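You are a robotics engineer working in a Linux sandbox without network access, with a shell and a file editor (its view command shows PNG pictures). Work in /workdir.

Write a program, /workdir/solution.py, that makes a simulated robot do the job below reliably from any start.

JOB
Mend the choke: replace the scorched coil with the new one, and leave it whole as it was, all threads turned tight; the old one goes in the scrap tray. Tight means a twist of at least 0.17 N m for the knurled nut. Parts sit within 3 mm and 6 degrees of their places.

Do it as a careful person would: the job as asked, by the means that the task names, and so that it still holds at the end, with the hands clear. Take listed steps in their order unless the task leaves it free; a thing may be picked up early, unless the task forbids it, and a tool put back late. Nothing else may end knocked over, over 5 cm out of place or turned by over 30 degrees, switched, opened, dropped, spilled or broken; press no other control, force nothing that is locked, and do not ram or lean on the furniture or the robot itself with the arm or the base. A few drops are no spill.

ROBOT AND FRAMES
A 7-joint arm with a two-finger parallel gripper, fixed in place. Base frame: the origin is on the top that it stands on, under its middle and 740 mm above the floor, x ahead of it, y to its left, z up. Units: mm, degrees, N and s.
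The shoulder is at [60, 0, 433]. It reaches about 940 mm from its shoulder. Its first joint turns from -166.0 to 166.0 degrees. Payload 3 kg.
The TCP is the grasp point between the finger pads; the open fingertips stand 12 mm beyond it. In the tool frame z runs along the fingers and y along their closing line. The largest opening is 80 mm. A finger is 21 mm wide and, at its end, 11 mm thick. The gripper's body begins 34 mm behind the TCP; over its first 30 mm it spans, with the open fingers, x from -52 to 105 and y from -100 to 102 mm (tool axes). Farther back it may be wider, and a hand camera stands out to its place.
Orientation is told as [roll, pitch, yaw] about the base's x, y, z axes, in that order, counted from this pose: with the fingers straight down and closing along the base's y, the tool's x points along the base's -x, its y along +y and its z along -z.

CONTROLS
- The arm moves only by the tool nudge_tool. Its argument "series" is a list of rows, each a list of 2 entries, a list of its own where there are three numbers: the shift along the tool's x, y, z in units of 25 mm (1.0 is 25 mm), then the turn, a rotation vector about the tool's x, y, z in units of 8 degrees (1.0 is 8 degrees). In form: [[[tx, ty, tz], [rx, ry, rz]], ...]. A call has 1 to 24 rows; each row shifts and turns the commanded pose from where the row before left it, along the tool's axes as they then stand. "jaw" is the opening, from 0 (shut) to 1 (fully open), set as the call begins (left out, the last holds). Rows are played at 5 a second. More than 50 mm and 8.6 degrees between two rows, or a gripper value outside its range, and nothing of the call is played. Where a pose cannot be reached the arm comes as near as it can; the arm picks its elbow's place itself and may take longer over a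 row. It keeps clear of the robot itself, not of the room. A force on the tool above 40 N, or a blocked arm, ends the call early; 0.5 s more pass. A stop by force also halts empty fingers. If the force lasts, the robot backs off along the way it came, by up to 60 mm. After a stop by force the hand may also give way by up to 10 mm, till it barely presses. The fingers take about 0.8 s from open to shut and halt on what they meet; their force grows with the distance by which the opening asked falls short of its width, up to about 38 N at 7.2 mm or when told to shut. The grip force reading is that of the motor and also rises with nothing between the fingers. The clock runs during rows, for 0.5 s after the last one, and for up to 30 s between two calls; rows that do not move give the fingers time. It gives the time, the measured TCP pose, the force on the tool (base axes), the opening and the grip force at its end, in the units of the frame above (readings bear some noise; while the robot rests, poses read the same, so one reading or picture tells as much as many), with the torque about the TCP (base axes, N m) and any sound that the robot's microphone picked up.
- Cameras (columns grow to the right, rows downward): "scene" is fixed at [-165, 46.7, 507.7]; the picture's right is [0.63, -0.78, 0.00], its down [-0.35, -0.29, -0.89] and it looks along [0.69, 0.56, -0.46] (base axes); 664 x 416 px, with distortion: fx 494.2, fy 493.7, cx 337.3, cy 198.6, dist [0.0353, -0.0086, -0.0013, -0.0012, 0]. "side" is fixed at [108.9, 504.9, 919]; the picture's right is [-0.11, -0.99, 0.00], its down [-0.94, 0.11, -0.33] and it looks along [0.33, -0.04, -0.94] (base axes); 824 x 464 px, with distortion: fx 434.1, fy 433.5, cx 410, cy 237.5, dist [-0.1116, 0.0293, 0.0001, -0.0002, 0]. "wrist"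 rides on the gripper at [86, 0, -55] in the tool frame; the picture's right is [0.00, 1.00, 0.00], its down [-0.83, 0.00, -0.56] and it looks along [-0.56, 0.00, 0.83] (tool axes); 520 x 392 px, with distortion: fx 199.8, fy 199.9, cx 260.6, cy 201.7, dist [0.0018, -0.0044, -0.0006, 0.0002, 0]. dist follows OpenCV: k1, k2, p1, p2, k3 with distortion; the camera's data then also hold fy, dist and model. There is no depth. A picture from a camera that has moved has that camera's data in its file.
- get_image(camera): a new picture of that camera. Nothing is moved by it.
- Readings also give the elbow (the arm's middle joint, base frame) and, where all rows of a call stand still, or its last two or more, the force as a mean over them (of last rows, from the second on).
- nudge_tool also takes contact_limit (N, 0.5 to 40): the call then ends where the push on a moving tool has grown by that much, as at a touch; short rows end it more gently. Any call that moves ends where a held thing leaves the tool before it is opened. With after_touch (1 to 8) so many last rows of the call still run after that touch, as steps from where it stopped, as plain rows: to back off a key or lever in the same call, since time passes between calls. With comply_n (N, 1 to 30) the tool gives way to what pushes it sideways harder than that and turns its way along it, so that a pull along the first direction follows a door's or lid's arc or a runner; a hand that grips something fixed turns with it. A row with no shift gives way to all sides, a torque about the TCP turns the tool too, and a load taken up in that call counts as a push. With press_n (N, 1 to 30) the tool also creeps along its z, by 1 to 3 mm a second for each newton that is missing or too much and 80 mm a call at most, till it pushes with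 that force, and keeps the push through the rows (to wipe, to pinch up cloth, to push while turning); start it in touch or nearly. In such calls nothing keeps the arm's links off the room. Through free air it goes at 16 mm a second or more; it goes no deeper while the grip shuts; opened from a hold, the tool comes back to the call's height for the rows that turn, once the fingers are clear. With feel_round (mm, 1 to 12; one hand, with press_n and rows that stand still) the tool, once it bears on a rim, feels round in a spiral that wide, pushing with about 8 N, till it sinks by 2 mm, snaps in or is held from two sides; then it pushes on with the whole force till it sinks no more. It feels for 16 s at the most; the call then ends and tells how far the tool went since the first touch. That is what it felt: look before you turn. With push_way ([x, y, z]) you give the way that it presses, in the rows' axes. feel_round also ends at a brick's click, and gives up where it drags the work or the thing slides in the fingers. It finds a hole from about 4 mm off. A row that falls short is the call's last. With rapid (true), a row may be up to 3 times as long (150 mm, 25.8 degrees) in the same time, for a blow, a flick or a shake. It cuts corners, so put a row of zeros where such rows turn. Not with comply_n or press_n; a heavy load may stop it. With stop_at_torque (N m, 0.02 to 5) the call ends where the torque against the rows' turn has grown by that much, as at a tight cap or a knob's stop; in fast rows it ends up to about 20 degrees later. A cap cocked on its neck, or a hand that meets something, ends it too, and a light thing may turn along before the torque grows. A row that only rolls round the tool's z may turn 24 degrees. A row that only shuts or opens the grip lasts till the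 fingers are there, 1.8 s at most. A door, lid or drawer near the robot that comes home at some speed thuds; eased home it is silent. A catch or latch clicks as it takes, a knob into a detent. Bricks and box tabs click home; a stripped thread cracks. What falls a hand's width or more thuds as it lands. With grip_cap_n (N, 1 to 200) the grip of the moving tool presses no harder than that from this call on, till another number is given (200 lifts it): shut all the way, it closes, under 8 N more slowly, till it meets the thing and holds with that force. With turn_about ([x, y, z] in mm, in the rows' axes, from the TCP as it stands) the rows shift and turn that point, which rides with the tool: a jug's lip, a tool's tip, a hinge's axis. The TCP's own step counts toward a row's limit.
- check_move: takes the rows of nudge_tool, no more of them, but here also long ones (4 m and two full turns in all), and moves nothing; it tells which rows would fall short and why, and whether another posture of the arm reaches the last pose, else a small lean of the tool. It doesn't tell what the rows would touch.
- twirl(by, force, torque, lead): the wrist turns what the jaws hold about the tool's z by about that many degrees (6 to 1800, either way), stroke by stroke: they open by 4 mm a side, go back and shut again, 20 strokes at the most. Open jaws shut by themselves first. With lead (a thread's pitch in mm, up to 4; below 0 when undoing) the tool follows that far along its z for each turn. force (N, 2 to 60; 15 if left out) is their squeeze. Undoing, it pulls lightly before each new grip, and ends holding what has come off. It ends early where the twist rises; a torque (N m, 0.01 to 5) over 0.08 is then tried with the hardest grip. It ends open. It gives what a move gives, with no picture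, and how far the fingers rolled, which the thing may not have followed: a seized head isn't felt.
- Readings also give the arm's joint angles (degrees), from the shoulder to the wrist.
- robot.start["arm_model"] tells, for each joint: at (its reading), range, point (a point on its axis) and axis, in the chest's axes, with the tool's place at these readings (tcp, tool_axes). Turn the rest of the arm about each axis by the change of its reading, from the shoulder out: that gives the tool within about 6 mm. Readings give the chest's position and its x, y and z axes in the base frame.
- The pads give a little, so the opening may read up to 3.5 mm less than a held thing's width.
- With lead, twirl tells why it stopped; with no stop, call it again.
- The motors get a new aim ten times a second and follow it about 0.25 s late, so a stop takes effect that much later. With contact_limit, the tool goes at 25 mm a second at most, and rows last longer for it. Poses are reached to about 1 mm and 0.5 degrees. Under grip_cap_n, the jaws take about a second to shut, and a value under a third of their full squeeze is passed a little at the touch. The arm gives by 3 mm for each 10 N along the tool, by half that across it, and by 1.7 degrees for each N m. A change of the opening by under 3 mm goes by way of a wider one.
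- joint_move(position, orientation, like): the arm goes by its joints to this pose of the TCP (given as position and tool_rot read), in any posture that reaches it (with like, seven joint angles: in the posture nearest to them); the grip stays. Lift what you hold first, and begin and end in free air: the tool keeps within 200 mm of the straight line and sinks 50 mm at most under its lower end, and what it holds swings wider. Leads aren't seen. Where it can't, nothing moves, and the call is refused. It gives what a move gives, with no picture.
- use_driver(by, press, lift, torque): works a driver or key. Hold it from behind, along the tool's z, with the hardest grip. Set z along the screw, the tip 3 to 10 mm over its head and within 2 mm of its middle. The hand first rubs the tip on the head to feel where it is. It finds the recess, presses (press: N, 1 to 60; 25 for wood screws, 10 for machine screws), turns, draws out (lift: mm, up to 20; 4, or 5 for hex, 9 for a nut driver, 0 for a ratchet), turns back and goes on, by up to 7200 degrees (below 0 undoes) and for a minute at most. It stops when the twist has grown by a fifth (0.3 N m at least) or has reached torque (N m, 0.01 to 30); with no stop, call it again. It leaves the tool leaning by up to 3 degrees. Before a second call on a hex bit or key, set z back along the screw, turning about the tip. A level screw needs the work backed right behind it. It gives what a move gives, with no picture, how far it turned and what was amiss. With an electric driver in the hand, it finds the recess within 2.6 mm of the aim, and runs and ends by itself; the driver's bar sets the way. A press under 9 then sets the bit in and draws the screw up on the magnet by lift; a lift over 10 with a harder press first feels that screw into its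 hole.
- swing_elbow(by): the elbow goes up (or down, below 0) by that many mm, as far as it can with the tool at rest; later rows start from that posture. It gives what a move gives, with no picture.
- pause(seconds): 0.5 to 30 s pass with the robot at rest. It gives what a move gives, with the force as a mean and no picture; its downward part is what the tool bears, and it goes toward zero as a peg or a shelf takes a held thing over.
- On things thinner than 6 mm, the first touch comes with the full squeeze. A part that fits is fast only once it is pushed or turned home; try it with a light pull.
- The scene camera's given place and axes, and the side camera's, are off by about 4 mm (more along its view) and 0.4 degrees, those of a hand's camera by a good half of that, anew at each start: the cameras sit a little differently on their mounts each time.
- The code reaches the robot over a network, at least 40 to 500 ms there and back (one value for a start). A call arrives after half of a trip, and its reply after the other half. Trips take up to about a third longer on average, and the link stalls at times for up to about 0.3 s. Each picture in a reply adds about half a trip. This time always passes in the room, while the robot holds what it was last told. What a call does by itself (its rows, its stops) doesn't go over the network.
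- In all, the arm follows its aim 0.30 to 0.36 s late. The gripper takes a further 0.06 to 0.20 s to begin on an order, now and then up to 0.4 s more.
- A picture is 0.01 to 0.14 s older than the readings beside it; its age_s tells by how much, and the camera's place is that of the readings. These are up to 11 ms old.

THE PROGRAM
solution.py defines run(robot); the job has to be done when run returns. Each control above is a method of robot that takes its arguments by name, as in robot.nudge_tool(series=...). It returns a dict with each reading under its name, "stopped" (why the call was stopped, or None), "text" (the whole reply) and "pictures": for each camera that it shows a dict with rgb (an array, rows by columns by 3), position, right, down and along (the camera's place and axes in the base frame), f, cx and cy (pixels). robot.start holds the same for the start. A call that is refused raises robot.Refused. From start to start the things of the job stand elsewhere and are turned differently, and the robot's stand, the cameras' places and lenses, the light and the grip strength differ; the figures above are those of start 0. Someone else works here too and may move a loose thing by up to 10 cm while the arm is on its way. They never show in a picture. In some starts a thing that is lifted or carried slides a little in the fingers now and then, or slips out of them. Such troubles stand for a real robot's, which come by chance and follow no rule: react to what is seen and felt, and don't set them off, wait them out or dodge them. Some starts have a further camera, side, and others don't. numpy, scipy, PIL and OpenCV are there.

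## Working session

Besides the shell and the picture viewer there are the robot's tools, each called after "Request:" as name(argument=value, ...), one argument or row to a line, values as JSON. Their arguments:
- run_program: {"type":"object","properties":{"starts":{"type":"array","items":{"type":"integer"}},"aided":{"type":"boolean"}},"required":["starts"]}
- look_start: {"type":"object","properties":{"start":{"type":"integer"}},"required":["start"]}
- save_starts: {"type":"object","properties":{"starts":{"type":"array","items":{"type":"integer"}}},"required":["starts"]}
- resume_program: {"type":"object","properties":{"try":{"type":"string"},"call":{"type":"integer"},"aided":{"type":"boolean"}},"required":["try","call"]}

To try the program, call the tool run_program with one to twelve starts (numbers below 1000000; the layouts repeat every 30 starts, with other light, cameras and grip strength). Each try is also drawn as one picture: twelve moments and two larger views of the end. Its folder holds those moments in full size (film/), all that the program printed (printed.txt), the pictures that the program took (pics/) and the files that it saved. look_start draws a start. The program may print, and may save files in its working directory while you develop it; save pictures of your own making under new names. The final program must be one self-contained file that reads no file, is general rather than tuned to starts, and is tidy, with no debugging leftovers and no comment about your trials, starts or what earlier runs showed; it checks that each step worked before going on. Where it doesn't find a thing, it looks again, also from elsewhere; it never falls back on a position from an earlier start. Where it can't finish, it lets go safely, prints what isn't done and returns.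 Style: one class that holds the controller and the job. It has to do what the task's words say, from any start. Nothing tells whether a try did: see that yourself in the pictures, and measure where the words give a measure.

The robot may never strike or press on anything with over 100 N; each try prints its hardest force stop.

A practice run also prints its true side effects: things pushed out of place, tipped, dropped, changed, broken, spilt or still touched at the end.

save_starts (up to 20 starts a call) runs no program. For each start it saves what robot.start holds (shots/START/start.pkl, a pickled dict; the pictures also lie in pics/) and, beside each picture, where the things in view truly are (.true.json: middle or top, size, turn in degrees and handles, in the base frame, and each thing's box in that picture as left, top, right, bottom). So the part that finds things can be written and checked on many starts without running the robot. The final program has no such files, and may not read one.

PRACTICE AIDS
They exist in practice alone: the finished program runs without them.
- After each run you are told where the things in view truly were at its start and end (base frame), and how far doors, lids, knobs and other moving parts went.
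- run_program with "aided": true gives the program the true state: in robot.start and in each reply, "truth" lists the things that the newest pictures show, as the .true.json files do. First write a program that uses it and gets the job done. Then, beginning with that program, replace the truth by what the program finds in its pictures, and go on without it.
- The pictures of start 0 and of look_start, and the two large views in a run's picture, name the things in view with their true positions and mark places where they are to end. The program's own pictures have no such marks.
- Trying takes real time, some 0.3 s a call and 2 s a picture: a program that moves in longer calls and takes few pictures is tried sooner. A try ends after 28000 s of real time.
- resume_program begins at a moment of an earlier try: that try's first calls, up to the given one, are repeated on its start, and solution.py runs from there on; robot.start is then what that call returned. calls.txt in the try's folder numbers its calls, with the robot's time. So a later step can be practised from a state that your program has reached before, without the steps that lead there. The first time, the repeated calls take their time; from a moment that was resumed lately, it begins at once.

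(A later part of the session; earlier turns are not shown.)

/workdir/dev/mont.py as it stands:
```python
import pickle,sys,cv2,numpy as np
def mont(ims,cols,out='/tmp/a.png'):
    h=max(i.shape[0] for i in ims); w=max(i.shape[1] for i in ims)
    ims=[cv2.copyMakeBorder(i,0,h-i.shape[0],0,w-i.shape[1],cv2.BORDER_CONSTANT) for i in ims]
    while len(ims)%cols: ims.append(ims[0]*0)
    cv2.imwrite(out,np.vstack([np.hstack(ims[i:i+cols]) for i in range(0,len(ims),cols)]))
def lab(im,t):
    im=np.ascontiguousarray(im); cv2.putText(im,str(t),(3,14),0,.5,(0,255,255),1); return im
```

```bash
cd /workdir && sed -n 481,950p dev/p4_job.py
```

```text
        hands = [hand]
        if righting(in_hand)[1] > 5:
            hands += [hand_at(spot(hand), yaw) @ frame(UP * 0, turn([0, pitch, 0])) for pitch in LEAN_RANGE[:, 1]]
        own = apply(hand @ in_hand, part.points[::4])
        points = np.vstack([own, *(apply(pose, underside(part.width + 14, 12)) for pose in hands)])
        points[:, 2] = np.maximum(points[:, 2] - 3, 0.5)
        cost = np.where(roll_left(feet, yaw) > 12 + 0.5 * np.linalg.norm(lean_of(hand)), 0.0, np.inf)
        for pose in hands:
            cost[overreach(feet + spot(pose), pose[:3, 2]) > 0] = np.inf
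        edge = look_up(room(~self.bench), feet[:, None] + own).min(1)
        cost += np.where(edge < 14, np.inf, 3 * np.maximum(45 - edge, 0))
        for price, relief in reliefs:
            left = np.isfinite(cost)
            cost[left] += np.where(overlap(relief, feet[left, None] + points) > 0, price, 0)
        return cost

    def plan_parking(self, part, in_hand, origin, yaws):
        """A clear spot on the bench near the origin, with a clear way to it and little turning."""
        relief = self.booked(part)
        reliefs = [(price, spread(relief, by)) for price, by in ((np.inf, 5), (120, 10), (50, 20))]
        feet = GRID[::2, ::2][(self.bench & (relief == 0))[::2, ::2]]
        feet = feet[(radius(feet) > 330) & (radius(feet) < 750)]
        way = look_up(room(~self.free), np.linspace(origin, feet, 12))
        cost = np.linalg.norm(feet - at_height(origin, 0), axis=1) + 3 * np.maximum(radius(feet) - 660, 0)
        cost += 4 * np.maximum(min(way[0, 0], 100) - way.min(0), 0)
        best = (np.inf, None)
        for yaw in sorted(yaws[0] + np.arange(0, 360, 15), key=lambda yaw: abs(wrap(yaw - yaws[0]))):
            total = cost + 0.8 * np.min([np.abs(unwound(feet, yaw) - other) for other in yaws], axis=0)
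            near = total < best[0]
            if near.any():
                total = total[near] + self.parking_costs(part, in_hand, feet[near], yaw, reliefs)
                if total.min() < best[0]:
                    best = (total.min(), upright(feet[near][total.argmin()], yaw))
        if best[1] is None:
            raise RuntimeError(f"there is no room on the bench for the {part.name}")
        part.park = best[1]

    def plan_grasp(self, part):
        """The grasp that is clear of other things and does most to get the part upright; None if
        there is none."""
        relief = self.relief(part)
        wide, best = spread(relief, 10), (np.inf, None)
        usual = heading(part.park) if part.park is not None else self.yaw()
        fingers = {width: underside(width + 14) for width in (part.width, part.height)}
        for grasp in grasps(part):
            points = apply(grasp.hand, fingers[grasp.width])
            lift = max(overlap(relief, points) + 1.5, 0)
            tips = grasp.hand[2, 3] + lift - 12 * abs(grasp.hand[2, 2]) - 10 * abs(grasp.hand[2, 0])
            waist = apply(grasp.pose, part.waist + [grasp.shift, 0, 0])[2]
            grasp.hand, yaw = raised(grasp.hand, lift), yaw_of(grasp.hand)
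            lean = np.linalg.norm(lean_of(grasp.hand))
            if ((lift > 3.5 if grasp.usual else tips > waist - 1.5) or roll_left(spot(grasp.hand), yaw) < 0.5 * lean
                    or overreach(spot(grasp.hand), grasp.hand[:3, 2]) > 0):
                continue
            cost = (2 * righting(inverse(grasp.hand) @ grasp.pose)[1] + 40 * (not grasp.usual) + 0.3 * lean
                    + 0.5 * abs(grasp.shift) + 20 * (overlap(wide, points) > lift) + 0.04 * abs(wrap(yaw - usual))
                    + sum(25 for hand in part.tried if np.abs(hand - grasp.hand)[:3, :3].max() < 0.2))
            if cost < best[0]:
                best = (cost, grasp)
        return best[1]

    def nuts_in_reach(self, centres, yaw, spare=0):
        reach = np.array([radius(centres + ray(yaw) * x) for x in STUDS])
        return (reach.min(0) >= NUT_REACH[0] + spare) & (reach.max(0) <= NUT_REACH[1] - spare)

    def plan_slide(self):
        """Two poses of the choke, after a swing about one end and after a straight shift, that
        bring both nuts within reach by a short and clear way."""
        low, high = room(~self.bench | (relief_of(self.loose()) > 0)), room(~self.free)
        rim = loop(rectangle(240, 84), 0)[::3, :3]
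        least = min(look_up(low, apply(self.choke, rim)).min(), 14)
        best = (np.inf, None)
        for end, twist in product((-120, 120), range(-60, 61, 10)):
            swing = [pivoted(self.choke, [end, 0, 0], UP * twist * share) for share in np.linspace(0, 1, 6)]
            origin, facing = spot(swing[-1]), heading(swing[-1])
            goals = plan_grid(origin, 160, 8).reshape(-1, 3)
            goals = goals[self.nuts_in_reach(goals, facing, 12)]
            if len(goals) and all(look_up(low, apply(pose, rim)).min() >= least for pose in swing):
                left = np.array([look_up(low, share * (goals - origin)[:, None] + apply(swing[-1], rim)).min(1)
                                 for share in (0.2, 0.4, 0.6, 0.8, 1)])
                headroom = np.min([look_up(high, goals + ray(facing) * x) for x in STUDS], axis=0)
                cost = (np.linalg.norm(goals - origin, axis=1) + 2.5 * abs(twist) + 30 * bool(twist)
                        + 2 * np.maximum(30 - left[-1], 0) + 4 * np.maximum(60 - headroom, 0))
                cost[left.min(0) < least] = np.inf
                if cost.min() < best[0]:
                    best = (cost.min(), [swing[-1], upright(goals[cost.argmin()], facing)])
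        if best[1] is None:
            raise RuntimeError("there is no room to bring the nuts within reach")
        return best[1]

    # -------------------------------------------------------------------------------- handling

    def haul(self, way, along):
        """Slide the whole choke through these poses by one place on its clamp bar, taking some of
        its weight."""
        grips = [frame([along, 0, 94], turn(UP * side) @ FINGERS_DOWN) for side in (0, 180)]
        grip = max(grips, key=lambda grip: min(
            10, *(roll_left(spot(pose @ grip), yaw_of(pose @ grip)) for pose in way))
            - 0.01 * abs(yaw_of(way[0] @ grip) - self.yaw()))
        self.travel(lifted_to(way[0] @ grip, 160), jaw=0.55)
        self.check_choke(self.look())
        self.glide(raised(way[0] @ grip, 30), step=20)
        if self.lower(way[0] @ grip, 6, force=6, fine=4):
            raise Setback("the fingers met something beside the clamp bar")
        self.set_jaw(0)
        if abs(self.reading["opening"] - 24) > 4:
            raise Setback("the fingers missed the clamp bar")
        gripped, poses = self.tool(), route(self.aim, raised(way[0] @ grip, 9), 3)
        for pose in way[1:]:
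            poses += route(poses[-1], raised(pose @ grip, 9), 6)
        self.play(poses)
        self.move(lifted_to(self.aim, 94), 3)
        moved = self.tool() @ inverse(gripped) @ self.choke
        self.choke = upright(at_height(spot(moved), 0), heading(moved))
        self.set_jaw(44)
        self.rise(160)
        self.study_choke()

    def slide(self, goal):
        """Swing the choke by the end that has further to go, and then shift it by its middle."""
        twist = wrap(heading(goal) - heading(self.choke))
        if abs(twist) > 4:
            ways = np.linalg.norm(apply(goal, STUD_FEET) - apply(self.choke, STUD_FEET), axis=1)
            side = np.sign(ways[1] - ways[0])
            self.haul([pivoted(self.choke, [-120 * side, 0, 0], UP * by)
                       for by in np.linspace(0, twist + np.sign(twist), 9)], 65 * side)
        shift = spot(goal) - spot(self.choke)
        if np.linalg.norm(shift) > 6:
            way = [self.choke, frame(shift + 4 * shift / np.linalg.norm(shift)) @ self.choke]
            reach = {x: radius([apply(pose, [x, 0, 0]) for pose in way]) for x in range(-45, 46, 15)}
            self.haul(way, min(reach, key=lambda x: abs(x) + 10 * np.abs(reach[x] - reach[x].clip(320, 765)).sum()))

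    def bring_in_reach(self):
        if not self.nuts_in_reach(spot(self.choke), heading(self.choke)):
            for goal in self.plan_slide():
                self.trail.append(self.choke)
                self.slide(goal)
            if not self.nuts_in_reach(spot(self.choke), heading(self.choke)):
                raise Setback("the choke did not slide all the way")

    def slide_back(self):
        """Return the choke along the way it came."""
        while len(self.trail) > 1:
            self.slide(self.trail[-1])
            self.trail.pop()
        for home in self.trail * 3:
            self.slide(home)
        if any(apart(spot(self.choke), spot(home)) > 25 for home in self.trail):
            raise Setback("the choke did not slide all the way")

    def close_on(self, part, hand, width):
        """Go down round a part and grip it."""
        self.glide(raised(hand, 24 if part.round else 18), step=20)
        if self.lower(hand, 4, force=5) and self.aim[2, 3] > hand[2, 3] + 3:
            raise Setback(f"the fingers came down on something at the {part.name}")
        self.set_jaw(0)
        if not -3 < self.reading["opening"] - width < 1.8:
            raise Setback(f"the fingers did not close on the {part.name}")

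    def take(self, part, hand, pose):
        """Note how a part lies in the hand; the pads have centred and squared it."""
        self.in_hand = inverse(hand) @ pose
        self.in_hand[::2, 3] = spot(inverse(self.tool()) @ pose)[::2]
        self.held, self.held_width, part.place = part, self.reading["opening"], "hand"

    def release(self, place):
        part = self.held
        part.pose, part.place, self.held = self.tool() @ self.in_hand, place, None
        self.set_jaw(self.held_width + 14)

    def foot_height(self):
        return apply(self.tool() @ self.in_hand, self.held.points)[:, 2].min()

    def reach_for_seated(self, part, yaw):
        """Hover over a part on the choke, check that all is in place, and grip it."""
        pose = upright(spot(self.seat_of(part)), yaw)
        self.travel(lifted_to(pose @ part.grip, 160), jaw=(part.width + 14) / 80)
        self.check_choke(self.look())
        self.close_on(part, pose @ part.grip, part.width)
        return pose

    def lift_off(self, part):
        wanted = unwound(spot(part.park), heading(part.park)) if part.park is not None else self.yaw()
        yaw = min(self.seat_yaws(part), key=lambda yaw: abs(yaw - wanted))
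        pose = self.reach_for_seated(part, yaw)
        self.take(part, pose @ part.grip, pose)
        part.facing = round(yaw - heading(self.choke))
        if not self.move(raised(self.aim, part.entry - part.seat[2] + 8), 5, contact_limit=20):
            raise Setback(f"the {part.name} is stuck")

    def nut_is_fast(self):
        """Try the gripped nut with a light pull, and go back if it holds."""
        start = self.aim
        self.move(raised(start, 4), 2)
        self.play([self.aim] * 3)
        fast = self.reading.get("mean force", self.reading["force"])[2] < -3.5
        if fast:
            self.move(start, 4)
        return fast

    def unscrew(self, nut):
        stroke = np.ptp(ROLL_RANGE)
        yaw = self.seat_yaws(nut)[0] - stroke
        self.reach_for_seated(nut, yaw)
        for _ in range(14):
            self.roll(stroke, lead=min(stroke / 360, THREAD - nut.off), jaw=0)
            nut.off = min(nut.off + stroke / 360, THREAD)
            if abs(self.reading["opening"] - nut.width) > 3:
                raise Setback("the fingers lost the nut")
            if nut.off == THREAD and not self.nut_is_fast():
                self.take(nut, self.tool(), self.tool() @ inverse(nut.grip))
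                self.glide(raised(self.aim, 10), step=5)
                return
            self.roll(yaw - self.yaw(), jaw=(nut.width + 12) / 80)
        raise RuntimeError("a nut does not come off")

    def pick_up(self, part):
        """Look at a loose part from close by, and again if it has moved; then take it."""
        for _ in range(4):
            grasp = self.plan_grasp(part)
            if grasp is None:
                raise RuntimeError(f"the fingers cannot get at the {part.name}")
            self.travel(raised(grasp.hand, 85), jaw=(grasp.width + 14) / 80)
            if not self.see(part, [self.look()], spot(grasp.pose), 130):
                part.place = "lost"
                raise Setback(f"the {part.name} had moved")
            pose = min(alike(part, part.pose), key=lambda pose: np.abs(pose - grasp.pose)[:3, :3].max())
            if part.round:
                pose = frame(spot(pose), grasp.pose[:3, :3])
            change = pose @ inverse(grasp.pose)
            if apart(spot(pose), spot(grasp.pose)) < 12 and abs(heading(change)) < 8:
                part.tried.append(grasp.hand)
                self.close_on(part, change @ grasp.hand, grasp.width)
                self.take(part, change @ grasp.hand, pose)
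                part.tried.pop()
                return
        raise Setback(f"the {part.name} does not stay in its place")

    def take_up(self, part):
        """Get a part into the fingers, wherever it is."""
        if part.place == "lost":
            self.hunt(part)
        if part.place == "seat":
            self.unscrew(part) if part.threaded else self.lift_off(part)
        elif part.place != "hand":
            self.pick_up(part)

    def held_as_usual(self):
        error = self.held.grip @ self.in_hand
        return tilt(error) < 3 and np.abs(spot(error)).max() < 4.5

    def set_down(self, foot, yaw):
        """Lower the held part until it stands; True if that is at the expected height."""
        goal = standing(self.held, self.in_hand, foot, yaw)
        if self.aim[2, 3] > goal[2, 3] + 50:
            self.glide(raised(goal, 42), step=20)
        return self.lower(raised(goal, -8), 17) and abs(self.foot_height() - foot[2]) < 10

    def set_aside(self):
        """Stand the held part on the bench; a setback if it needs another grip to get upright."""
        part, left = self.held, righting(self.in_hand)[1]
        reliefs = [(np.inf, self.booked(part))]
        if part.park is None or np.isinf(self.parking_costs(
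                part, self.in_hand, spot(part.park)[None], heading(part.park), reliefs)[0]):
            self.plan_parking(part, self.in_hand, spot(self.aim), [self.yaw()])
        foot, yaw = spot(part.park), heading(part.park)
        self.carry(standing(part, self.in_hand, foot, yaw))
        if not self.set_down(foot, yaw):
            self.bench &= ~stamp(patch(part.park, part.length, part.width))
            raise Setback(f"the bench is not clear for the {part.name}")
        self.release("bench" if left < 5 else "lost")
        if left >= 5:
            raise Setback(f"the {part.name} may not be upright yet")
        part.pose = upright(at_height(spot(part.pose), 0), heading(part.pose))

    def is_down(self):
        """Whether the held part is on its seat.  One that seems a little high may only have slid
        in the fingers, which a picture tells."""
        part, seat = self.held, self.seat_of(self.held)
        high = self.foot_height() - seat[2, 3]
        if not 3 < high < 10:
            return abs(high) <= 3
        views = [self.look()]
        down, up = (fit(views, placed(part.solids), pose, (1, 1, 0.7, 0, 0, 0.3), self.scene(), spans=(4, 2.5))
                    for pose in (seat, lifted_to(seat, part.entry)))
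        return down.score > max(up.score, 0.3)

    def insert(self):
        """Put the held part over its posts and down on its seat."""
        part = self.held
        part.off = THREAD * part.threaded
        foot = spot(self.seat_of(part))
        yaw = min(self.seat_yaws(part), key=lambda yaw: abs(yaw - self.yaw()))
        self.carry(standing(part, self.in_hand, foot, yaw))
        for along, across, twist in ATTEMPTS[:3 if part.round else None]:
            goal = standing(part, self.in_hand, foot + ray(yaw) * along + ray(yaw + 90) * across, yaw + twist)
            entry = raised(goal, part.entry - foot[2])
            self.glide(raised(entry, 10), step=10)
            touched = self.lower(raised(entry, -4), 10, force=2, fine=1)
            if not touched or self.foot_height() < part.entry - 2.5:
                touched = self.lower(raised(goal, -5), 12, force=6)
            if not touched:
                break
            if part.round and self.foot_height() > foot[2] + 3:
                self.play([self.aim] * 2, press_n=8, feel_round=4)
            if self.is_down():
                return
            self.glide(lifted_to(self.aim, entry[2, 3] + 10), step=5)
        self.set_aside()
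        self.study_choke()
        raise Setback(f"the {part.name} does not go over its posts")

    def turn_nut(self, nut, turns):
        """Run the gripped nut down by so many turns, taking a new grip where the wrist's range ends."""
        goal = nut.off - turns
        while nut.off > goal + 0.01:
            low, high = bearing(spot(self.aim)) + np.array(ROLL_RANGE)
            by = min((nut.off - goal) * 360, high - low)
            if self.yaw() - low < by - 1:
                self.roll(30 * ((high - self.yaw() + 1) // 30), jaw=(nut.width + 12) / 80)
                by = min(by, self.yaw() - low + 1)
            before = self.yaw()
            self.roll(-by, lead=-by / 360, jaw=0)
            if abs(self.reading["opening"] - nut.width) > 3 or before - self.yaw() < 1:
                raise Setback("the fingers lost the nut")
            nut.off -= (before - self.yaw()) / 360

    def creep(self, nut, twist):
        """Turn the gripped nut on in small steps until it has twice resisted with this twist, or
        until the pads only slip on it."""
        felt = [0.0]
        while sum(np.array(felt) > twist) < 2 and sum(np.array(felt) > 0.21) < 14:
            if len(felt) > 150:
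                raise RuntimeError("a nut does not get tight")
            if self.yaw() - bearing(spot(self.aim)) < ROLL_RANGE[0] + 8:
                self.roll(270, lead=-0.5, jaw=(nut.width + 12) / 80)
                self.set_jaw(0)
            step = 7 if felt[-1] < 0.1 else 3
            self.roll(-step)
            nut.off = max(nut.off - step / 360, 0)
            felt.append(self.reading["torque"][2])

    # ------------------------------------------------------------------------------------- job

    def persist(self, step, *arguments):
        """Each step starts from whatever state it finds, so after a setback it is simply redone."""
        for _ in range(14):
            try:
                return step(*arguments)
            except Setback as setback:
                reason = setback
                self.back_off()
        raise RuntimeError(reason)

    def back_off(self):
        try:
            if not self.held:
                self.set_jaw(max(self.reading["opening"] + 14, 40))
            self.rise(OVER_CHOKE + 20)
        except Setback:
            pass

    def fetch(self, part):
        """Get a part into the fingers in the usual way, with a new grip if need be."""
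        self.take_up(part)
        if not self.held_as_usual():
            self.set_aside()
            raise Setback(f"the {part.name} needs a new grip")

    def take_off(self, part):
        self.take_up(part)
        self.set_aside()

    def scrap(self, coil):
        self.fetch(coil)
        for _ in range(3):
            middle = spot(self.tray.pose)
            foot = around(np.clip(300, radius(middle), radius(middle) + 18), bearing(middle), 4)
            relief = spread(self.relief(self.tray), 15)
            hands = [reachable(standing(coil, self.in_hand, foot, yaw)) for yaw in self.yaw() + np.arange(0, 360, 15)
                     if roll_left(foot, yaw) > 10]
            hand = min(hands, key=lambda hand: abs(yaw_of(hand) - self.yaw())
                       + 20 * max(overlap(relief, apply(hand, underside(58, 10))), 0))
            self.carry(hand, floor=70)
            if not self.see(self.tray, [self.look()], middle, 130):
                self.set_aside()
                self.hunt(self.tray)
                raise Setback("the tray had moved")
            if apart(spot(self.tray.pose), middle) < 6:
                if not self.set_down(foot, yaw_of(hand)):
                    raise Setback("the coil did not reach the tray's floor")
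                self.release("tray")
                coil.park = None
                return
        raise Setback("the tray does not stay in its place")

    def put_on(self, part):
        self.fetch(part)
        self.insert()
        if part.threaded:
            part.place, self.held = "seat", None
            self.turn_nut(part, THREAD - 0.3)
            if not self.nut_is_fast():
                self.take(part, self.tool(), self.tool() @ inverse(part.grip))
                raise Setback("the nut has not caught its thread")
            self.set_jaw(part.width + 14)
        else:
            self.release("seat")
            self.rise(160)
            if not self.on_seat(part, [self.look()]):
                part.place = "lost"
                raise Setback(f"the {part.name} is not on its seat")
        part.park = None

    def tighten(self, nut, twist):
        self.reach_for_seated(nut, self.seat_yaws(nut)[0])
        self.creep(nut, twist)
        self.set_jaw(nut.width + 14)

    def steps(self):
        """The job, step by step; each is named before it is done."""
        yield "finding the choke, the new coil and the tray"
        self.persist(self.survey)
        leg = self.scorched_leg(self.persist(self.study_choke))
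        self.bench, self.free = map_bench(self.views, self.scene(), spot(self.choke))
        old_coil, ring = self.coils[leg], self.rings[leg]
        old_coil.name, self.new_coil.seat = "scorched coil", old_coil.seat
        yield "bringing both nuts within reach"
        self.persist(self.bring_in_reach)
        for part in (*self.bars, ring, *self.nuts):
            self.plan_parking(part, inverse(part.grip), spot(self.seat_of(part)), self.seat_yaws(part))
        for part in (*self.nuts, *self.bars, ring):
            yield f"taking off the {part.name}"
            self.persist(self.take_off, part)
        yield "putting the scorched coil in the tray"
        self.persist(self.scrap, old_coil)
        self.persist(self.study_choke)
        for part in (self.new_coil, ring, *reversed(self.bars), *self.nuts):
            yield f"putting on the {part.name}"
            self.persist(self.put_on, part)
        yield "tightening the nuts"
        first, second = self.nuts
        for nut, twist in ((second, 0.12), (first, TIGHT), (second, TIGHT), (first, TIGHT - 0.04)):
            self.persist(self.tighten, nut, twist)
        yield "sliding the choke back to its place"
        self.persist(self.slide_back)

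    def let_go(self):
        """Put down what is held, open the fingers and lift them clear."""
        if self.held:
            self.set_aside()
        self.back_off()
        self.rise(260)

    def run(self):
        doing = None
        try:
            for doing in self.steps():
                pass
            print("The choke is mended and the scorched coil is in the tray.")
        except (RuntimeError, self.robot.Refused) as trouble:
            print(f"Not done: {doing}, and all that follows it: {trouble}.")
        try:
            self.persist(self.let_go)
        except (RuntimeError, self.robot.Refused) as trouble:
            print(f"The hand could not be put safely away: {trouble}.")


def run(robot):
    ChokeRepair(robot).run()
```

```bash
cd /workdir && cat dev/spy.py dev/rl.py dev/ed.py dev/mock.py dev/exp_drop.py dev/s.sh dev/v.sh
```

```text
# ======== DEV ONLY ========
import pickle, time, traceback, functools
np.set_printoptions(suppress=True,precision=1,linewidth=250)
_f=None; _log=[]; _depth=[0]; _job=[None]; _truth={}
def say(*a): print(' '*_depth[0]+' '.join(map(str,a)),file=_f,flush=True)
class Spy:
    def __init__(s,r): s._r=r; s.start=r.start; s.Refused=r.Refused; s.n=0; s.last=r.start
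    def __getattr__(s,name):
        def call(**k):
            s.n+=1; r=getattr(s._r,name)(**k)
            for t in r.get('truth',[]):
                if 'centre' in t: _truth.setdefault(s.n,[]).append(t)
            if name=='get_image':
                j=_job[0]
                _log.append({'n':s.n,**{k:v for k,v in s.last.items() if k not in('pictures','truth','text')},'truth':r.get('truth',[]),'mount':j.mount.copy(),'choke':j.choke,'held':j.held and j.held.name,'in_hand':j.in_hand,'parts':[(p.name,p.place,p.pose,p.off) for p in j.parts]})
                say('#%d look'%s.n); return r
            s.last=r; s.note=(name,k); return r
        return call
def _d(x):
    if isinstance(x,Record): return getattr(x,'name','view')
    if isinstance(x,np.ndarray) and x.shape==(4,4): return f'<{spot(x)} {heading(x):.1f}>'
    if isinstance(x,float): return f'{x:.2f}'
    if isinstance(x,(list,tuple)): return '['+','.join(_d(y) for y in x[:6])+']'
    return str(x)
def _err(name,pose):
    if not _truth or _job[0].robot.n not in _truth: return ''
    T=[t for t in _truth[_job[0].robot.n] if t['name']==name]
    if not T: return 'unseen'
    t=min(T,key=lambda t:np.linalg.norm(np.array(t['centre'])-spot(pose)))
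    c=apply(pose,[0,0,t['size'][2]/2])
    return f"ERR {c-t['centre']} yaw {wrap(heading(pose)-t['yaw'],180):.1f} tilt {t['tilt']}"
def _trace(name):
    f=getattr(ChokeRepair,name)
    def g(self,*a,**k):
        say('>',name,*map(_d,a)); _depth[0]+=1
        try: r=f(self,*a,**k)
        except Exception as e:
            if not hasattr(e,'_seen'): e._seen=1; say('!!',type(e).__name__,e)
            raise
        finally: _depth[0]-=1
        if name=='search_choke': say('  =',r and _d(r.pose),r and _err('choke core',r.pose),_sc)
        elif name=='see': say('  =',r,r and _d(a[0].pose),r and _err(a[0].name,a[0].pose),_sc)
        elif name in('on_seat','is_down'): say('  =',r,_sc)
        elif name=='plan_grasp': say('  =',r and (spot(r.hand),round(yaw_of(r.hand)),lean_of(r.hand),r.usual,r.shift,r.width,round(righting(inverse(r.hand)@r.pose)[1])))
        elif name=='plan_parking': say('  =',_d(a[0].park))
        elif name=='study_choke': say('  =',_d(self.choke),_err('choke core',self.choke),_sc)
        elif name=='bring_in_reach': np.savez_compressed('map.npz',bench=self.bench,free=self.free)
        elif r is not None and name!='reach_for_seated': say('  =',_d(r))
        _sc.clear()
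        return r
    setattr(ChokeRepair,name,g)
_sc=[]; _lf=[0]; _fit=fit; _col=colour_at
def fit(*a,**k):
    r=_lf[0]=_fit(*a,**k); _sc.append((round(r.score,2),r.count)); return r
def colour_at(*a):
    r=_col(*a); _sc.append('/'.join('%d'%x for x in r)); return r
_play=ChokeRepair.play
def _p(self,poses,**k):
    want=poses[-1]
    try: return _play(self,poses,**k)
    finally:
        l=self.reading; T=self.tool()
        std=('clock','position','tool_rot','force','torque','opening','gripper_force','joint angles','elbow','joints allow','chest','mean force')
        ex=[x for x in l['text'].split('\n') if x and not x.startswith(std)]
        say(f"#{self.robot.n} {l['clock']:.0f}s n{len(poses)}",spot(T),round(self.yaw(),1),'e',spot(T)-spot(want),(T[:3,:3]@turn_between(want[:3,:3],T[:3,:3])),'F',np.array(l.get('mean force',l['force'])),'T%.2f'%l['torque'][2],'op',l['opening'],'j3',round(l['joint angles'][2]),' '.join(f'{a}={_d(b)}' for a,b in k.items()),('STOP '+l['stopped']) if l['stopped'] else '',*ex)
ChokeRepair.play=_p
for _n in 'survey study_choke scorched_leg first_bearing swing bring_in_reach search_choke see on_seat is_down plan_grasp haul drag locate hunt plan_parking plan_slide slide take_off scrap put_on tighten unscrew lift_off pick_up set_aside insert turn_nut creep back_off let_go'.split():
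    if hasattr(ChokeRepair,_n): _trace(_n)
def run(robot):
    global _f
    _f=open('log.txt','w'); t=time.process_time()
    j=_job[0]=ChokeRepair(Spy(robot))
    try: j.run()
    except Exception: say(traceback.format_exc()); print(traceback.format_exc()[-600:])
    finally: pickle.dump(_log,open('log.pkl','wb')); say('cpu',time.process_time()-t)
# load the pictures of a traced run:  V=rload('012_start13')
exec(open('/workdir/dev/vt.py').read())
import json,glob
from PIL import Image
SOL={'knurled nut':NUT,'clamp bar':CLAMP,'insulating bar':INSULATOR,'iron yoke':YOKE,'spacer ring':RING,'new coil':COIL,'scorched coil':COIL,'scrap tray':TRAY}
def rload(f,only=None):
    L=pickle.load(open(f'/workdir/runs/{f}/log.pkl','rb')); F=sorted(glob.glob(f'/workdir/runs/{f}/pics/*_wrist.png'))[1:]; V={}
    for e,p in zip(L,F):
        if only and not only(e): continue
        pic=json.load(open(p[:-3]+'json')); pic['rgb']=np.array(Image.open(p).convert('RGB'))
        v=view_of(pic); v.tool=toolpose(e); v.camera=v.tool@e['mount']; mask_hand(v,v.tool,e['opening']); v.e=e; v.file=p
        v.T=[t for t in e['truth'] if 'centre' in t]; V[e['n']]=v
    return V
def crop(v,body,pose,half=45,k=5,others=(),at=None):
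    im=draw(v,body,pose,k,others); c=project(v,apply(pose,[at if at is not None else [0,0,8]]))[0]
    im=cv2.copyMakeBorder(im,*[half*k*2]*4,cv2.BORDER_CONSTANT); x,y=(c*k).astype(int)+half*k
    return (im[max(y,0):y+2*half*k,max(x,0):x+2*half*k]*1.5).clip(0,255).astype(np.uint8)
import re
p='/workdir/dev/p4_job.py'; s=open(p).read()
def sub(a,b,n=1):
    global s
    assert s.count(a)>=1,('missing',a)
    assert n!=1 or s.count(a)==1,('many',a)
    s=s.replace(a,b)
def meth(name,new,ind='    '):
    """replace a whole def"""
    global s
    m=re.search(r'^'+ind+r'def '+name+r'\(.*?(?=^'+ind+r'(def |class |# -)|^\S|\Z)',s,re.S|re.M)
    assert m,name
    tail=re.search(r'\n*\Z',m.group(0)).group(0)
    s=s[:m.start()]+(new.strip('\n')+tail if new else '')+s[m.end():]
def save(): open(p,'w').write(s)
# offline planning tests with a kinematic fake robot
import pickle,time,glob,sys,numpy as np
exec(open('/workdir/dev/p1_geom.py').read()+open('/workdir/dev/p2_parts.py').read()+open('/workdir/dev/p3_map.py').read()+open('/workdir/dev/p4_job.py').read())
np.set_printoptions(suppress=True,precision=1,linewidth=200)
class Fake:
    Refused=ValueError
    def __init__(s,start): s.start=start; s.rows=0; s.path=[]
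    def nudge_tool(s,series,**k):
        for t,r in series:
            assert np.linalg.norm(t)<=2 and np.linalg.norm(r)<=3
            s.T=nudged(s.T,np.r_[np.array(t)*25,np.array(r)*8]); s.rows+=1; s.path.append(spot(s.T))
        return dict(position=spot(s.T),tool_rot=Rotation.from_matrix(s.T[:3,:3]@FINGERS_DOWN).as_euler('xyz',degrees=True),text='',stopped=None,opening=80)
def setup(run):
    n=int(run.split('start')[1]); st=pickle.load(open(f'/workdir/shots/{n%30}/start.pkl','rb'))
    j=ChokeRepair(Fake(st)); j.robot.T=j.tool(); m=np.load(f'/workdir/runs/{run}/map.npz'); j.bench,j.free=m['bench'],m['free']
    L=pickle.load(open(f'/workdir/runs/{run}/log.pkl','rb')); e=[e for e in L if e['choke'] is not None and e['parts'][-1][2] is not None and e['parts'][-2][2] is not None][2]
    j.choke=e['choke']; j.new_coil.pose,j.tray.pose=e['parts'][-2][2],e['parts'][-1][2]; j.new_coil.place=j.tray.place='bench'
    return j
def picture(j,extra=()):
    im=np.zeros(j.bench.shape+(3,),np.uint8); im[j.free]=(70,70,70); im[j.bench]+=np.uint8([0,70,0])
    im[relief_of(j.scene())>0]=(0,0,255)
    for p in j.parts:
        if p.park is not None: im[relief_of(placed(p.solids,p.park))>0]=(0,255,255); im[stamp(apply(p.park,[[-x,0,0] for x in range(60,100,3)]))]=(255,120,0)
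    for pts in extra: im[stamp(pts)]=(255,255,255)
    cv2.circle(im,(212,200),156,(255,255,0),1); c=cells(spot(j.choke)*.8)
    return cv2.resize(cv2.copyMakeBorder(im,80,80,80,80,0)[c[1]:c[1]+160,c[0]:c[0]+160][::-1],None,fx=2,fy=2,interpolation=0)

# ---- data collection: drop every part somewhere on its way, look round, go on
def _steps(self):
    rng=np.random.default_rng(int(abs(self.reading['position'][0])*10))
    yield 'survey'
    self.persist(self.survey)
    leg = self.scorched_leg(self.persist(self.study_choke))
    self.bench, self.free = map_bench(self.views, self.scene(), spot(self.choke))
    old_coil, ring = self.coils[leg], self.rings[leg]
    old_coil.name, self.new_coil.seat = "scorched coil", old_coil.seat
    self.persist(self.bring_in_reach)
    for part in (*self.bars, ring, *self.nuts):
        self.plan_parking(part, inverse(part.grip), spot(self.seat_of(part)), self.seat_yaws(part))
    for part in (*self.nuts,*self.bars,ring,old_coil,self.new_coil):
        yield part.name
        try:
            self.take_up(part)
            if part is self.new_coil: goal=standing(part,self.in_hand,spot(self.seat_of(part)),self.seat_yaws(part)[0])
            elif part is old_coil: goal=standing(part,self.in_hand,spot(self.tray.pose),self.yaw())
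            else: goal=standing(part,self.in_hand,spot(part.park),heading(part.park))
            keep=self.sweep; got=[]; self.sweep=lambda poses,**k: got.extend(poses); self.carry(goal); del self.sweep
            d=np.array([apart(spot(p),spot(self.seat_of(part))) for p in got]); want=rng.choice([rng.uniform(10,60),rng.uniform(30,120),rng.uniform(60,200)])
            k=int(np.abs(d-want).argmin()); self.sweep(got[:k+1])
            amount=rng.uniform(-25,25,3)*[1,1,0] if part.round else rng.uniform(-6,6,3)
            self.glide(raised(nudged(self.aim,np.r_[rng.uniform(-10,10,2),0,amount]),14))
            self.release('lost')
        except Setback:
            if part.place!='lost': self.back_off(); part.place='gone'; self.held=None; continue
        self.back_off()
        last=spot(part.pose)
        clear = GRID[(room(~self.free) > 100) & (radius(GRID) > 330) & (radius(GRID) < 770)]
        point = clear[np.linalg.norm(clear - at_height(last, 0), axis=1).argmin()]
        n=len(_log); self.look_round(at_height(point, 165), bearing(point) + 5)
        for e in _log[n:]: e['lost']=[i for i,p in enumerate(self.parts) if p is part][0]
        part.place='gone'
        T=[t for e in _log[n:] for t in e['truth'] if t['name']==part.name and 'centre' in t]
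        if part is ring: T=[t for t in T if min(np.linalg.norm(t['centre']-apply(self.choke,[x,0,61.5])) for x in (-60,60))>5]
        say('DROP',part.name,'from',apply(inverse(self.choke),last),'to',sorted({(tuple(apply(inverse(self.choke),t['centre']).round().tolist()),t['tilt']) for t in T})[:3])
ChokeRepair.steps=_steps
#!/bin/sh
# summary of runs: s.sh 013
for d in runs/$1_start*; do echo "== $d $(tail -1 $d/log.txt | cut -c1-9) $(grep -c 'press_n' $d/log.txt) feel; $(cat $d/printed.txt | tr '\n' ' ' | cut -c1-200)"; grep -n '!!' $d/log.txt | sed 's/InterruptedError //; s/  */ /g' | cut -c1-130 | head -${2:-8}; done
#!/bin/sh
# compact log view: v.sh run from to [width]
sed -n "$2,$3p" runs/$1/log.txt | sed 's/stopped in row/r/; s/the force on the tool changed by as much as was asked.*/touch/; s/contact_limit/cl/; s/\[ */[/g; s/  */ /g; s/ j3 [-0-9]*//' | cut -c1-${4:-170}
```

```bash
cd /workdir && cat dev/vt.py && dev/v.sh 019_start16 1 80 220; ls runs/019_start16 runs/019_start16/pics | head -40
```

```text
import sys,time,pickle; sys.path.insert(0,'/workdir/dev')
from mont import mont,lab
exec(open('/workdir/dev/p1_geom.py').read())
np.set_printoptions(suppress=True,precision=2,linewidth=200)
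DOWN=np.diag([-1.,1,-1])
def toolpose(e): return frame(e['position'],Rotation.from_euler('xyz',e['tool_rot'],degrees=True).as_matrix()@DOWN)
def load(f):
    L=pickle.load(open(f'/workdir/runs/{f}/log.pkl','rb')); V=[]; mount=None
    for e in L:
        if 'wrist' not in e['pictures']: continue
        v=view_of(e['pictures']['wrist']); v.tool=toolpose(e); v.given=v.camera
        if mount is None: mount=inverse(v.tool)@v.camera
        v.camera=v.tool@mount; mask_hand(v,v.tool,e['opening']); v.tag=e['tag']; v.e=e
        v.T={t['name']:t for t in e['truth'] if 'centre' in t}; V.append(v)
    return L,V
def tpose(t): return upright([*t['centre'][:2],t['foot_top_z'][0]],t['yaw'])
def draw(v,body,pose,k=2,others=()):
    im=cv2.resize(v.image[...,::-1].clip(0,255).astype(np.uint8),None,fx=k,fy=k,interpolation=cv2.INTER_CUBIC)
    s=outline_from(body,apply(inverse(pose),spot(v.camera)),others); uv=project(v,apply(pose,s[:,:3]))
    for p,ok in zip(((uv+.5)*k-.5).round().astype(int),in_sight(v,uv)):
        if 0<=p[0]<im.shape[1] and 0<=p[1]<im.shape[0]: im[p[1]:p[1]+1+k//4,p[0]:p[0]+1+k//4]=(255,0,255) if ok else (255,255,0)
    return im
exec(open('/workdir/dev/p2_parts.py').read())
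def choke(stage=6):
    P=lambda S,x,z:placed(S,upright((x,0,z)))
    B=placed(CORE)
    for x in LEGS:
        if x or stage>0: B+=P(COIL,x,22)
        if x or stage>1: B+=P(RING,x,56)
    for st,S,z in ((2,YOKE,67),(3,INSULATOR,81),(4,CLAMP,91)):
        if stage>st: B+=P(S,0,z)
    if stage>5: B+=P(NUT,-102,101)+P(NUT,102,101)
    return B
SS=(4,5,6,7,8,9,14,16,19,23,27)
exec(open('/workdir/dev/p3_map.py').read())
> survey
 #1 1s n3 [198.2 391.3 389.4] 0.0 e [0.8 0.1 -0.6] [0. 0. 0.1] F [0. 0.6 0.3] T0.01 op 80.1 
 > first_bearing
 = 35.11
 > swing [395.4 235.8 390. ]
 #3 5s n1 [395.8 235.9 390.4] -55.0 e [0. 0.2 -0.1] [-0.1 0. -0.1] F [0.7 -0.7 -0.3] T0.03 op 80.1 jaw=1 
 #4 look
 #5 7s n4 [395.6 235.7 390.2] 35.0 e [-0.2 -0.1 -0.2] [0.1 -0. 0.3] F [0.5 0. 0.7] T0.04 op 80.1 
 #6 8s n1 [395.7 235.7 390.3] 35.0 e [-0.1 0. -0.2] [0. 0. 0.] F [-0.6 0. -0.1] T0.02 op 80.1 jaw=1 
 #7 look
 #8 10s n4 [394.6 235.8 389.9] 125.0 e [-1.2 0.1 -0.5] [-0.1 0. 0.3] F [-0.1 0.3 -0.4] T-0.01 op 80.1 
 #9 10s n1 [394.5 235.9 389.9] 125.0 e [-1.3 0.2 -0.6] [-0.1 0. 0. ] F [-0.5 -0.1 0.2] T0.02 op 80.1 jaw=1 
 #10 look
 #11 12s n4 [395.4 235.6 389.6] 215.0 e [-0.1 -0.2 -0.7] [0.1 -0.2 0.4] F [0.5 -0.3 0.7] T-0.02 op 80.1 
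 #12 13s n1 [395.3 236. 389.7] 215.0 e [-0.5 0.3 -0.8] [0. -0.2 0.1] F [0.7 0.1 -0.2] T-0.01 op 80.1 jaw=1 
 #13 look
 > search_choke [view,view,view,view] [469. 287.6 0. ] 400 [2,2,3,0.20,0.20,0.20]
 = None None [(0.31, 3120), (0.3, 3139), (0.3, 3241)]
 > swing [94.9 408.5 390. ]
 #15 27s n1 [94.8 408.7 390.2] -4.7 e [0. 0.1 0.1] [-0.3 -0.1 -0. ] F [0.5 0.4 0.3] T-0.02 op 80.1 jaw=1 
 #16 look
 #17 29s n4 [94.2 408.6 389.9] 85.3 e [-0.6 -0. -0.2] [-0.2 -0. 0. ] F [-0.5 -0.1 0.1] T0.01 op 80.1 
 #18 30s n1 [94.2 408.6 389.9] 85.3 e [-0.6 0. -0.2] [-0.3 -0.1 -0.3] F [0. 0.5 -0.3] T-0.01 op 80.1 jaw=1 
 #19 look
 #20 32s n4 [94.6 407.7 389.2] 175.3 e [0. -0.9 -0.8] [0.1 0. 0.1] F [0.4 -0.1 -0.3] T-0.02 op 80.1 
 #21 33s n1 [94.9 409. 390. ] 175.3 e [0.1 0.4 -0.1] [0. 0. -0.1] F [-0.3 0.3 -0.3] T0.02 op 80.1 jaw=1 
 #22 look
 #23 35s n4 [95.2 408.9 390.5] 265.3 e [0.4 0.2 0.4] [0.1 -0. 0.2] F [-0.6 -1. 0.6] T-0.01 op 80.1 
 #24 36s n1 [95.4 408.9 390.3] 265.3 e [0.6 0.3 0.2] [0.1 -0. -0.2] F [0. 0.5 -0.1] T0.00 op 80.1 jaw=1 
 #25 look
 > search_choke [view,view,view,view] [102.6 498.2 0. ] 400 [2,2,3,0.20,0.20,0.20]
 = None None [(0.15, 4266), (0.14, 4190), (0.15, 4239)]
 > swing [456.2 -105.3 390. ]
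 #27 49s n1 [455.5 -105.5 390.2] -104.7 e [-0.9 -0.1 0. ] [0.1 -0.1 0.1] F [0. 0.1 0.3] T0.04 op 80.1 jaw=1 
 #28 look
 #29 51s n4 [456. -105.4 390.3] -14.7 e [0. 0.1 0.1] [-0.2 0.1 -0.1] F [0.5 -0.1 -0.5] T0.00 op 80.1 
 #30 52s n1 [456. -105.2 390.5] -14.7 e [-0.4 0.2 0.3] [-0.1 0.1 -0.3] F [0.3 0.6 0.6] T0.01 op 80.1 jaw=1 
 #31 look
 #32 54s n4 [456.2 -104.9 390.1] 75.3 e [-0.1 0.4 -0.2] [-0.2 -0.1 0. ] F [0.6 0. -0.8] T-0.01 op 80.1 
 #33 55s n1 [456.2 -105.1 390.2] 75.3 e [-0.2 0.3 0. ] [-0.2 -0. -0.3] F [0. -0.4 0.7] T-0.01 op 80.1 jaw=1 
 #34 look
 #35 57s n4 [456.9 -105.3 389.9] 165.3 e [0.6 0. -0.3] [0.1 0.1 0.2] F [0.9 -0.1 -0.8] T0.00 op 80.1 
 #36 58s n1 [456. -105.2 389.6] 165.3 e [-0.4 0.2 -0.6] [0. 0.1 -0.1] F [0. -0.7 -0.8] T-0.02 op 80.1 jaw=1 
 #37 look
 > search_choke [view,view,view,view] [543.2 -128.5 0. ] 400 [2,2,3,0.20,0.20,0.20]
 = None None [(0.15, 4282), (0.11, 4307), (0.12, 4346)]
 > swing [24.3 408.4 390. ]
 #39 71s n1 [24.4 407.9 390.5] 4.9 e [0. -1.1 0.9] [0. -0.1 -0. ] F [-0.2 0.9 0.2] T-0.03 op 80.1 jaw=1 
 #40 look
 #41 73s n4 [23.6 408.3 389.4] 94.9 e [-0.8 -0.1 -0.7] [-0. 0.1 0.4] F [-0.1 -0.2 0.8] T0.03 op 80.1 
 #42 74s n1 [23.8 409.3 388.6] 94.9 e [-0.6 0.3 -1. ] [-0. 0.1 0.1] F [0.3 0.8 -0.9] T0.02 op 80.1 jaw=1 
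 #43 look
 #44 76s n4 [23.5 408.7 389.3] 184.9 e [-0.7 -0.4 0. ] [-0.1 -0. 0.2] F [-0.2 -0.4 0.5] T0.00 op 80.1 
 #45 77s n1 [23.8 408.8 390.4] 184.9 e [-0.6 -0.2 0.8] [-0.1 -0. 0. ] F [0.1 0.3 0.2] T0.01 op 80.1 jaw=1 
 #46 look
 #47 79s n4 [24.1 408.4 390. ] 274.9 e [-0.1 -0.5 0.2] [0.1 0. 0.2] F [-0.7 -0.2 0. ] T-0.02 op 80.1 
 #48 80s n1 [25.4 408.8 389. ] 274.9 e [1. -0.2 -0.6] [0.1 0. -0.1] F [-0.3 0.3 0.1] T0.02 op 80.1 jaw=1 
 #49 look
 > search_choke [view,view,view,view] [16.4 498.1 0. ] 400 [2,2,3,0.20,0.20,0.20]
 = None None [(0.17, 4430), (0.18, 4485), (0.18, 4438)]
 > swing [234. -371.2 390. ]
 #51 91s n1 [233.6 -371.9 389.9] -154.8 e [0. -0.9 -0.1] [0. 0.1 0.1] F [0.6 0.1 -0.8] T0.04 op 80.1 jaw=1 
 #52 look
 #53 93s n4 [234.2 -370.7 389.9] -64.8 e [0.6 0.8 -0.1] [0.1 -0. 0.1] F [-0.1 -0.3 0.1] T0.01 op 80.1 
 #54 94s n1 [234.9 -370.8 389.9] -64.8 e [1.3 0.2 -0.1] [0.1 0. -0.2] F [-0.1 0. -0.1] T0.03 op 80.1 jaw=1 
 #55 look
 #56 96s n4 [233.8 -370.9 389.8] 25.2 e [-0.2 0. -0.2] [-0.1 -0.1 0.2] F [-0.6 0. 0.2] T0.00 op 80.1 
 #57 97s n1 [232.9 -369.9 389.9] 25.2 e [-0.7 1.1 -0.1] [-0.1 -0.2 -0.1] F [0.1 -0.5 1.3] T0.00 op 80.1 jaw=1 
 #58 look
 #59 99s n4 [233.2 -371. 390.4] 115.2 e [-0.2 -0.3 0.4] [-0.2 -0.3 0.3] F [0.1 0.1 0.1] T0.01 op 80.1 
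 #60 100s n1 [233.5 -372. 390.3] 115.2 e [-0.1 -1. 0.3] [-0.2 -0.3 0. ] F [0.2 0.3 0. ] T0.00 op 80.1 jaw=1 
 #61 look
 > search_choke [view,view,view,view] [272.2 -452.7 0. ] 400 [2,2,3,0.20,0.20,0.20]
 = None None [(0.22, 3578), (0.2, 3431), (0.29, 1291)]
 !! RuntimeError the choke, the new coil and the tray were not all found
> let_go
 > back_off
 #62 106s n2 [233.5 -371.9 390.3] 115.2 e [-0.1 -0.7 0.2] [-0.1 -0.2 0. ] F [-0.4 0. 0.1] T-0.03 op 80.1 jaw=1 
cpu 24.725646949
runs/019_start16:
calls.txt
film
film.png
log.pkl
log.txt
pics
printed.txt
solution.py

runs/019_start16/pics:
000_scene.json
000_scene.png
000_side.json
000_side.png
000_wrist.json
000_wrist.png
004_wrist.json
004_wrist.png
008_wrist.json
008_wrist.png
011_wrist.json
011_wrist.png
015_wrist.json
015_wrist.png
019_wrist.json
019_wrist.png
022_wrist.json
022_wrist.png
026_wrist.json
026_wrist.png
029_wrist.json
029_wrist.png
033_wrist.json
033_wrist.png
036_wrist.json
036_wrist.png
040_wrist.json
040_wrist.png
043_wrist.json
```

```bash
cd /workdir && grep -h DROP runs/019_start*/log.txt | cut -c1-200
```

```text
DROP knurled nut from [-171.1  123.3   91.9] to [((-82.0, 164.0, 12.0), 55), ((102.0, 0.0, 111.0), 0)]
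DROP knurled nut from [ 17.7   1.6 140. ] to [((-82.0, 164.0, 12.0), 55), ((19.0, 2.0, 111.0), 0)]
DROP clamp bar from [-36.   47.2 139. ] to [((0.0, -1.0, 96.0), 0)]
DROP new coil from [-78.4  30.8 141.4] to [((1731.0, 2182.0, -718.0), 90), ((2098.0, 2436.0, -718.0), 90)]
DROP knurled nut from [-123.5    9.   140.2] to [((-1226.0, 543.0, -727.0), 90), ((-1218.0, 542.0, -727.0), 90), ((103.0, 0.0, 111.0), 0)]
DROP knurled nut from [ 93.7 -17.4 138.4] to [((-1226.0, 543.0, -727.0), 90), ((184.0, -8.0, 12.0), 90)]
DROP clamp bar from [ -9.6  -4.8 139.8] to [((-6.0, -66.0, 5.0), 0)]
DROP insulating bar from [   8.2 -136.2   59.4] to [((9.0, -139.0, 5.0), 0)]
DROP iron yoke from [-42.7 -22.5 139.5] to [((-27.0, -64.0, 17.0), 180)]
DROP spacer ring from [ -11.6 -118.4   74.7] to [((-10.0, -112.0, 6.0), 0)]
DROP scorched coil from [ -39.6 -103.1   82.4] to [((-22.0, -101.0, 32.0), 90)]
DROP new coil from [-30.6 -37.7 114.9] to [((-17.0, -34.0, 35.0), 52)]
DROP knurled nut from [-158.2   36.7  120.7] to [((-159.0, 91.0, 44.0), 180), ((102.0, -0.0, 111.0), 0)]
DROP knurled nut from [ 20.8 -13.5 136.9] to [((-159.0, 91.0, 44.0), 180), ((19.0, -87.0, 11.0), 56)]
DROP clamp bar from [ -7.  114.5  70.7] to [((-7.0, 114.0, 5.0), 0)]
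DROP insulating bar from [-49.5 -28.9 139.1] to [((-48.0, -60.0, 5.0), 180)]
DROP iron yoke from [-146.    95.7  103.5] to [((-131.0, 165.0, 7.0), 180)]
DROP spacer ring from [-11.5  23.3  94.1] to [((-60.0, 81.0, 6.0), 180)]
DROP scorched coil from [-41.3  -3.4 142.3] to [((30.0, 76.0, 17.0), 180)]
DROP new coil from [-51.1   7.2 116.2] to [((-36.0, 60.0, 22.0), 90)]
DROP knurled nut from [-206.6  -10.5   80.1] to [((-229.0, -89.0, 17.0), 90), ((102.0, -0.0, 111.0), 0)]
DROP knurled nut from [-24.3 -80.9  78.2] to [((-229.0, -89.0, 17.0), 90), ((-17.0, -49.0, 15.0), 143)]
DROP clamp bar from [ -8.2  -8.1 139.4] to [((-3.0, -78.0, 5.0), 0)]
DROP insulating bar from [-17.3  16.2 139.5] to [((-11.0, 69.0, 5.0), 0)]
DROP iron yoke from [-28.4  17.6 138.9] to [((-20.0, 92.0, 12.0), 156)]
DROP spacer ring from [-9.7 91.7 94.1] to [((-21.0, 61.0, 17.0), 90)]
DROP scorched coil from [-46.3  -2.  119.9] to [((-13.0, -55.0, 32.0), 145)]
DROP new coil from [-50.6  39.7 100.4] to [((-86.0, 51.0, 23.0), 18)]
DROP knurled nut from [-106.7   63.5  125.9] to [((-239.0, -41.0, 10.0), 180), ((101.0, 0.0, 111.0), 0)]
DROP knurled nut from [ 89.9  50.4 137.3] to [((-239.0, -41.0, 10.0), 180), ((103.0, 37.0, 20.0), 93)]
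DROP clamp bar from [ 16.   42.6 124.7] to [((19.0, 137.0, 5.0), 0)]
DROP insulating bar from [-52.6   6.2 138.2] to [((-42.0, 73.0, 5.0), 0)]
DROP iron yoke from [-63.5 110.8  92.5] to [((-63.0, 111.0, 7.0), 0)]
DROP spacer ring from [-43.3  37.1 114.1] to [((-44.0, 42.0, 15.0), 41)]
DROP scorched coil from [-20.4  23.6 117. ] to [((-48.0, 48.0, 28.0), 99)]
DROP new coil from [-9.1 28.7 95.6] to [((25.0, 94.0, 25.0), 154)]
DROP knurled nut from [-29.  -78.6  71.1] to [((-36.0, -60.0, 13.0), 90), ((102.0, -0.0, 111.0), 0)]
DROP knurled nut from [115.7 -37.5 136.1] to [((-36.0, -60.0, 13.0), 90), ((105.0, -84.0, 10.0), 180)]
DROP clamp bar from [   2.5 -137.1   71.2] to [((2.0, -140.0, 5.0), 0)]
DROP insulating bar from [ 52.3 -76.7 107. ] to [((54.0, -83.0, 9.0), 5)]
DROP iron yoke from [-73.2 -99.2  83.1] to [((-68.0, -83.0, 12.0), 26)]
DROP spacer ring from [ 36.6 -58.5  93.9] to [((55.0, -37.0, 14.0), 180)]
DROP scorched coil from [ 45.9 -44.8 116.2] to [((85.0, -97.0, 31.0), 84)]
DROP new coil from [ 101.6 -121.3   82.1] to [((95.0, -130.0, 32.0), 90)]
DROP knurled nut from [-94.2  20.2 140.2] to [((-102.0, 49.0, 15.0), 147), ((101.0, -0.0, 111.0), 0)]
DROP knurled nut from [ 81.8  52.4 141.4] to [((-101.0, 50.0, 15.0), 147), ((93.0, 49.0, 15.0), 147)]
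DROP clamp bar from [  7.8 110.3  84.6] to [((10.0, 106.0, 5.0), 0)]
DROP insulating bar from [-139.8    2.9  138.3] to [((-131.0, -60.0, 5.0), 0)]
DROP iron yoke from [-127.3  108.7   92. ] to [((-142.0, 116.0, 29.0), 14)]
DROP spacer ring from [ 3.4 22.  94.1] to [((15.0, 58.0, 10.0), 166)]
DROP scorched coil from [-101.9   49.2  105.4] to [((-93.0, 53.0, 32.0), 25)]
DROP new coil from [-20.4  47.2  94.2] to [((-22.0, 57.0, 22.0), 14)]
DROP knurled nut from [-137.3   67.6  110.9] to [((-38.0, -54.0, 13.0), 90), ((102.0, 1.0, 111.0), 0)]
DROP knurled nut from [ 61.6  56.1 123.6] to [((-38.0, -54.0, 13.0), 90), ((60.0, 37.0, 24.0), 131)]
DROP clamp bar from [ 63.  139.2  68.9] to [((59.0, 135.0, 5.0), 0)]
DROP insulating bar from [ 19.1  80.  106.9] to [((18.0, 80.0, 5.0), 0)]
DROP iron yoke from [-29.4   3.4 137.6] to [((-8.0, 53.0, 42.0), 66)]
DROP spacer ring from [-3.2 95.4 54.9] to [((-50.0, 104.0, 6.0), 180)]
DROP scorched coil from [-36.1  53.2  97.1] to [((-36.0, 64.0, 21.0), 11)]
DROP new coil from [-112.8  223.3   41.7] to [((-132.0, 269.0, 17.0), 0)]
DROP knurled nut from [-120.4   70.2  114.2] to [((-162.0, 61.0, 10.0), 180), ((102.0, 1.0, 111.0), 0)]
DROP knurled nut from [ 95.9 101.5  90.2] to [((-162.0, 61.0, 10.0), 180), ((112.0, 136.0, 10.0), 180)]
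DROP clamp bar from [ 18.   56.8 140.5] to [((18.0, 55.0, 10.0), 12)]
DROP insulating bar from [-24.4 105.4  88.4] to [((-25.0, 90.0, 13.0), 14)]
DROP iron yoke from [ -4.9  22.1 138.8] to [((-12.0, 99.0, 14.0), 175)]
DROP spacer ring from [-1.6 56.5 94.2] to [((-5.0, 69.0, 19.0), 20)]
DROP scorched coil from [-54.6  91.3  58.4] to [((-50.0, 88.0, 40.0), 6)]
DROP new coil from [ 5.7 42.9 92.2] to [((14.0, 46.0, 32.0), 23)]
```

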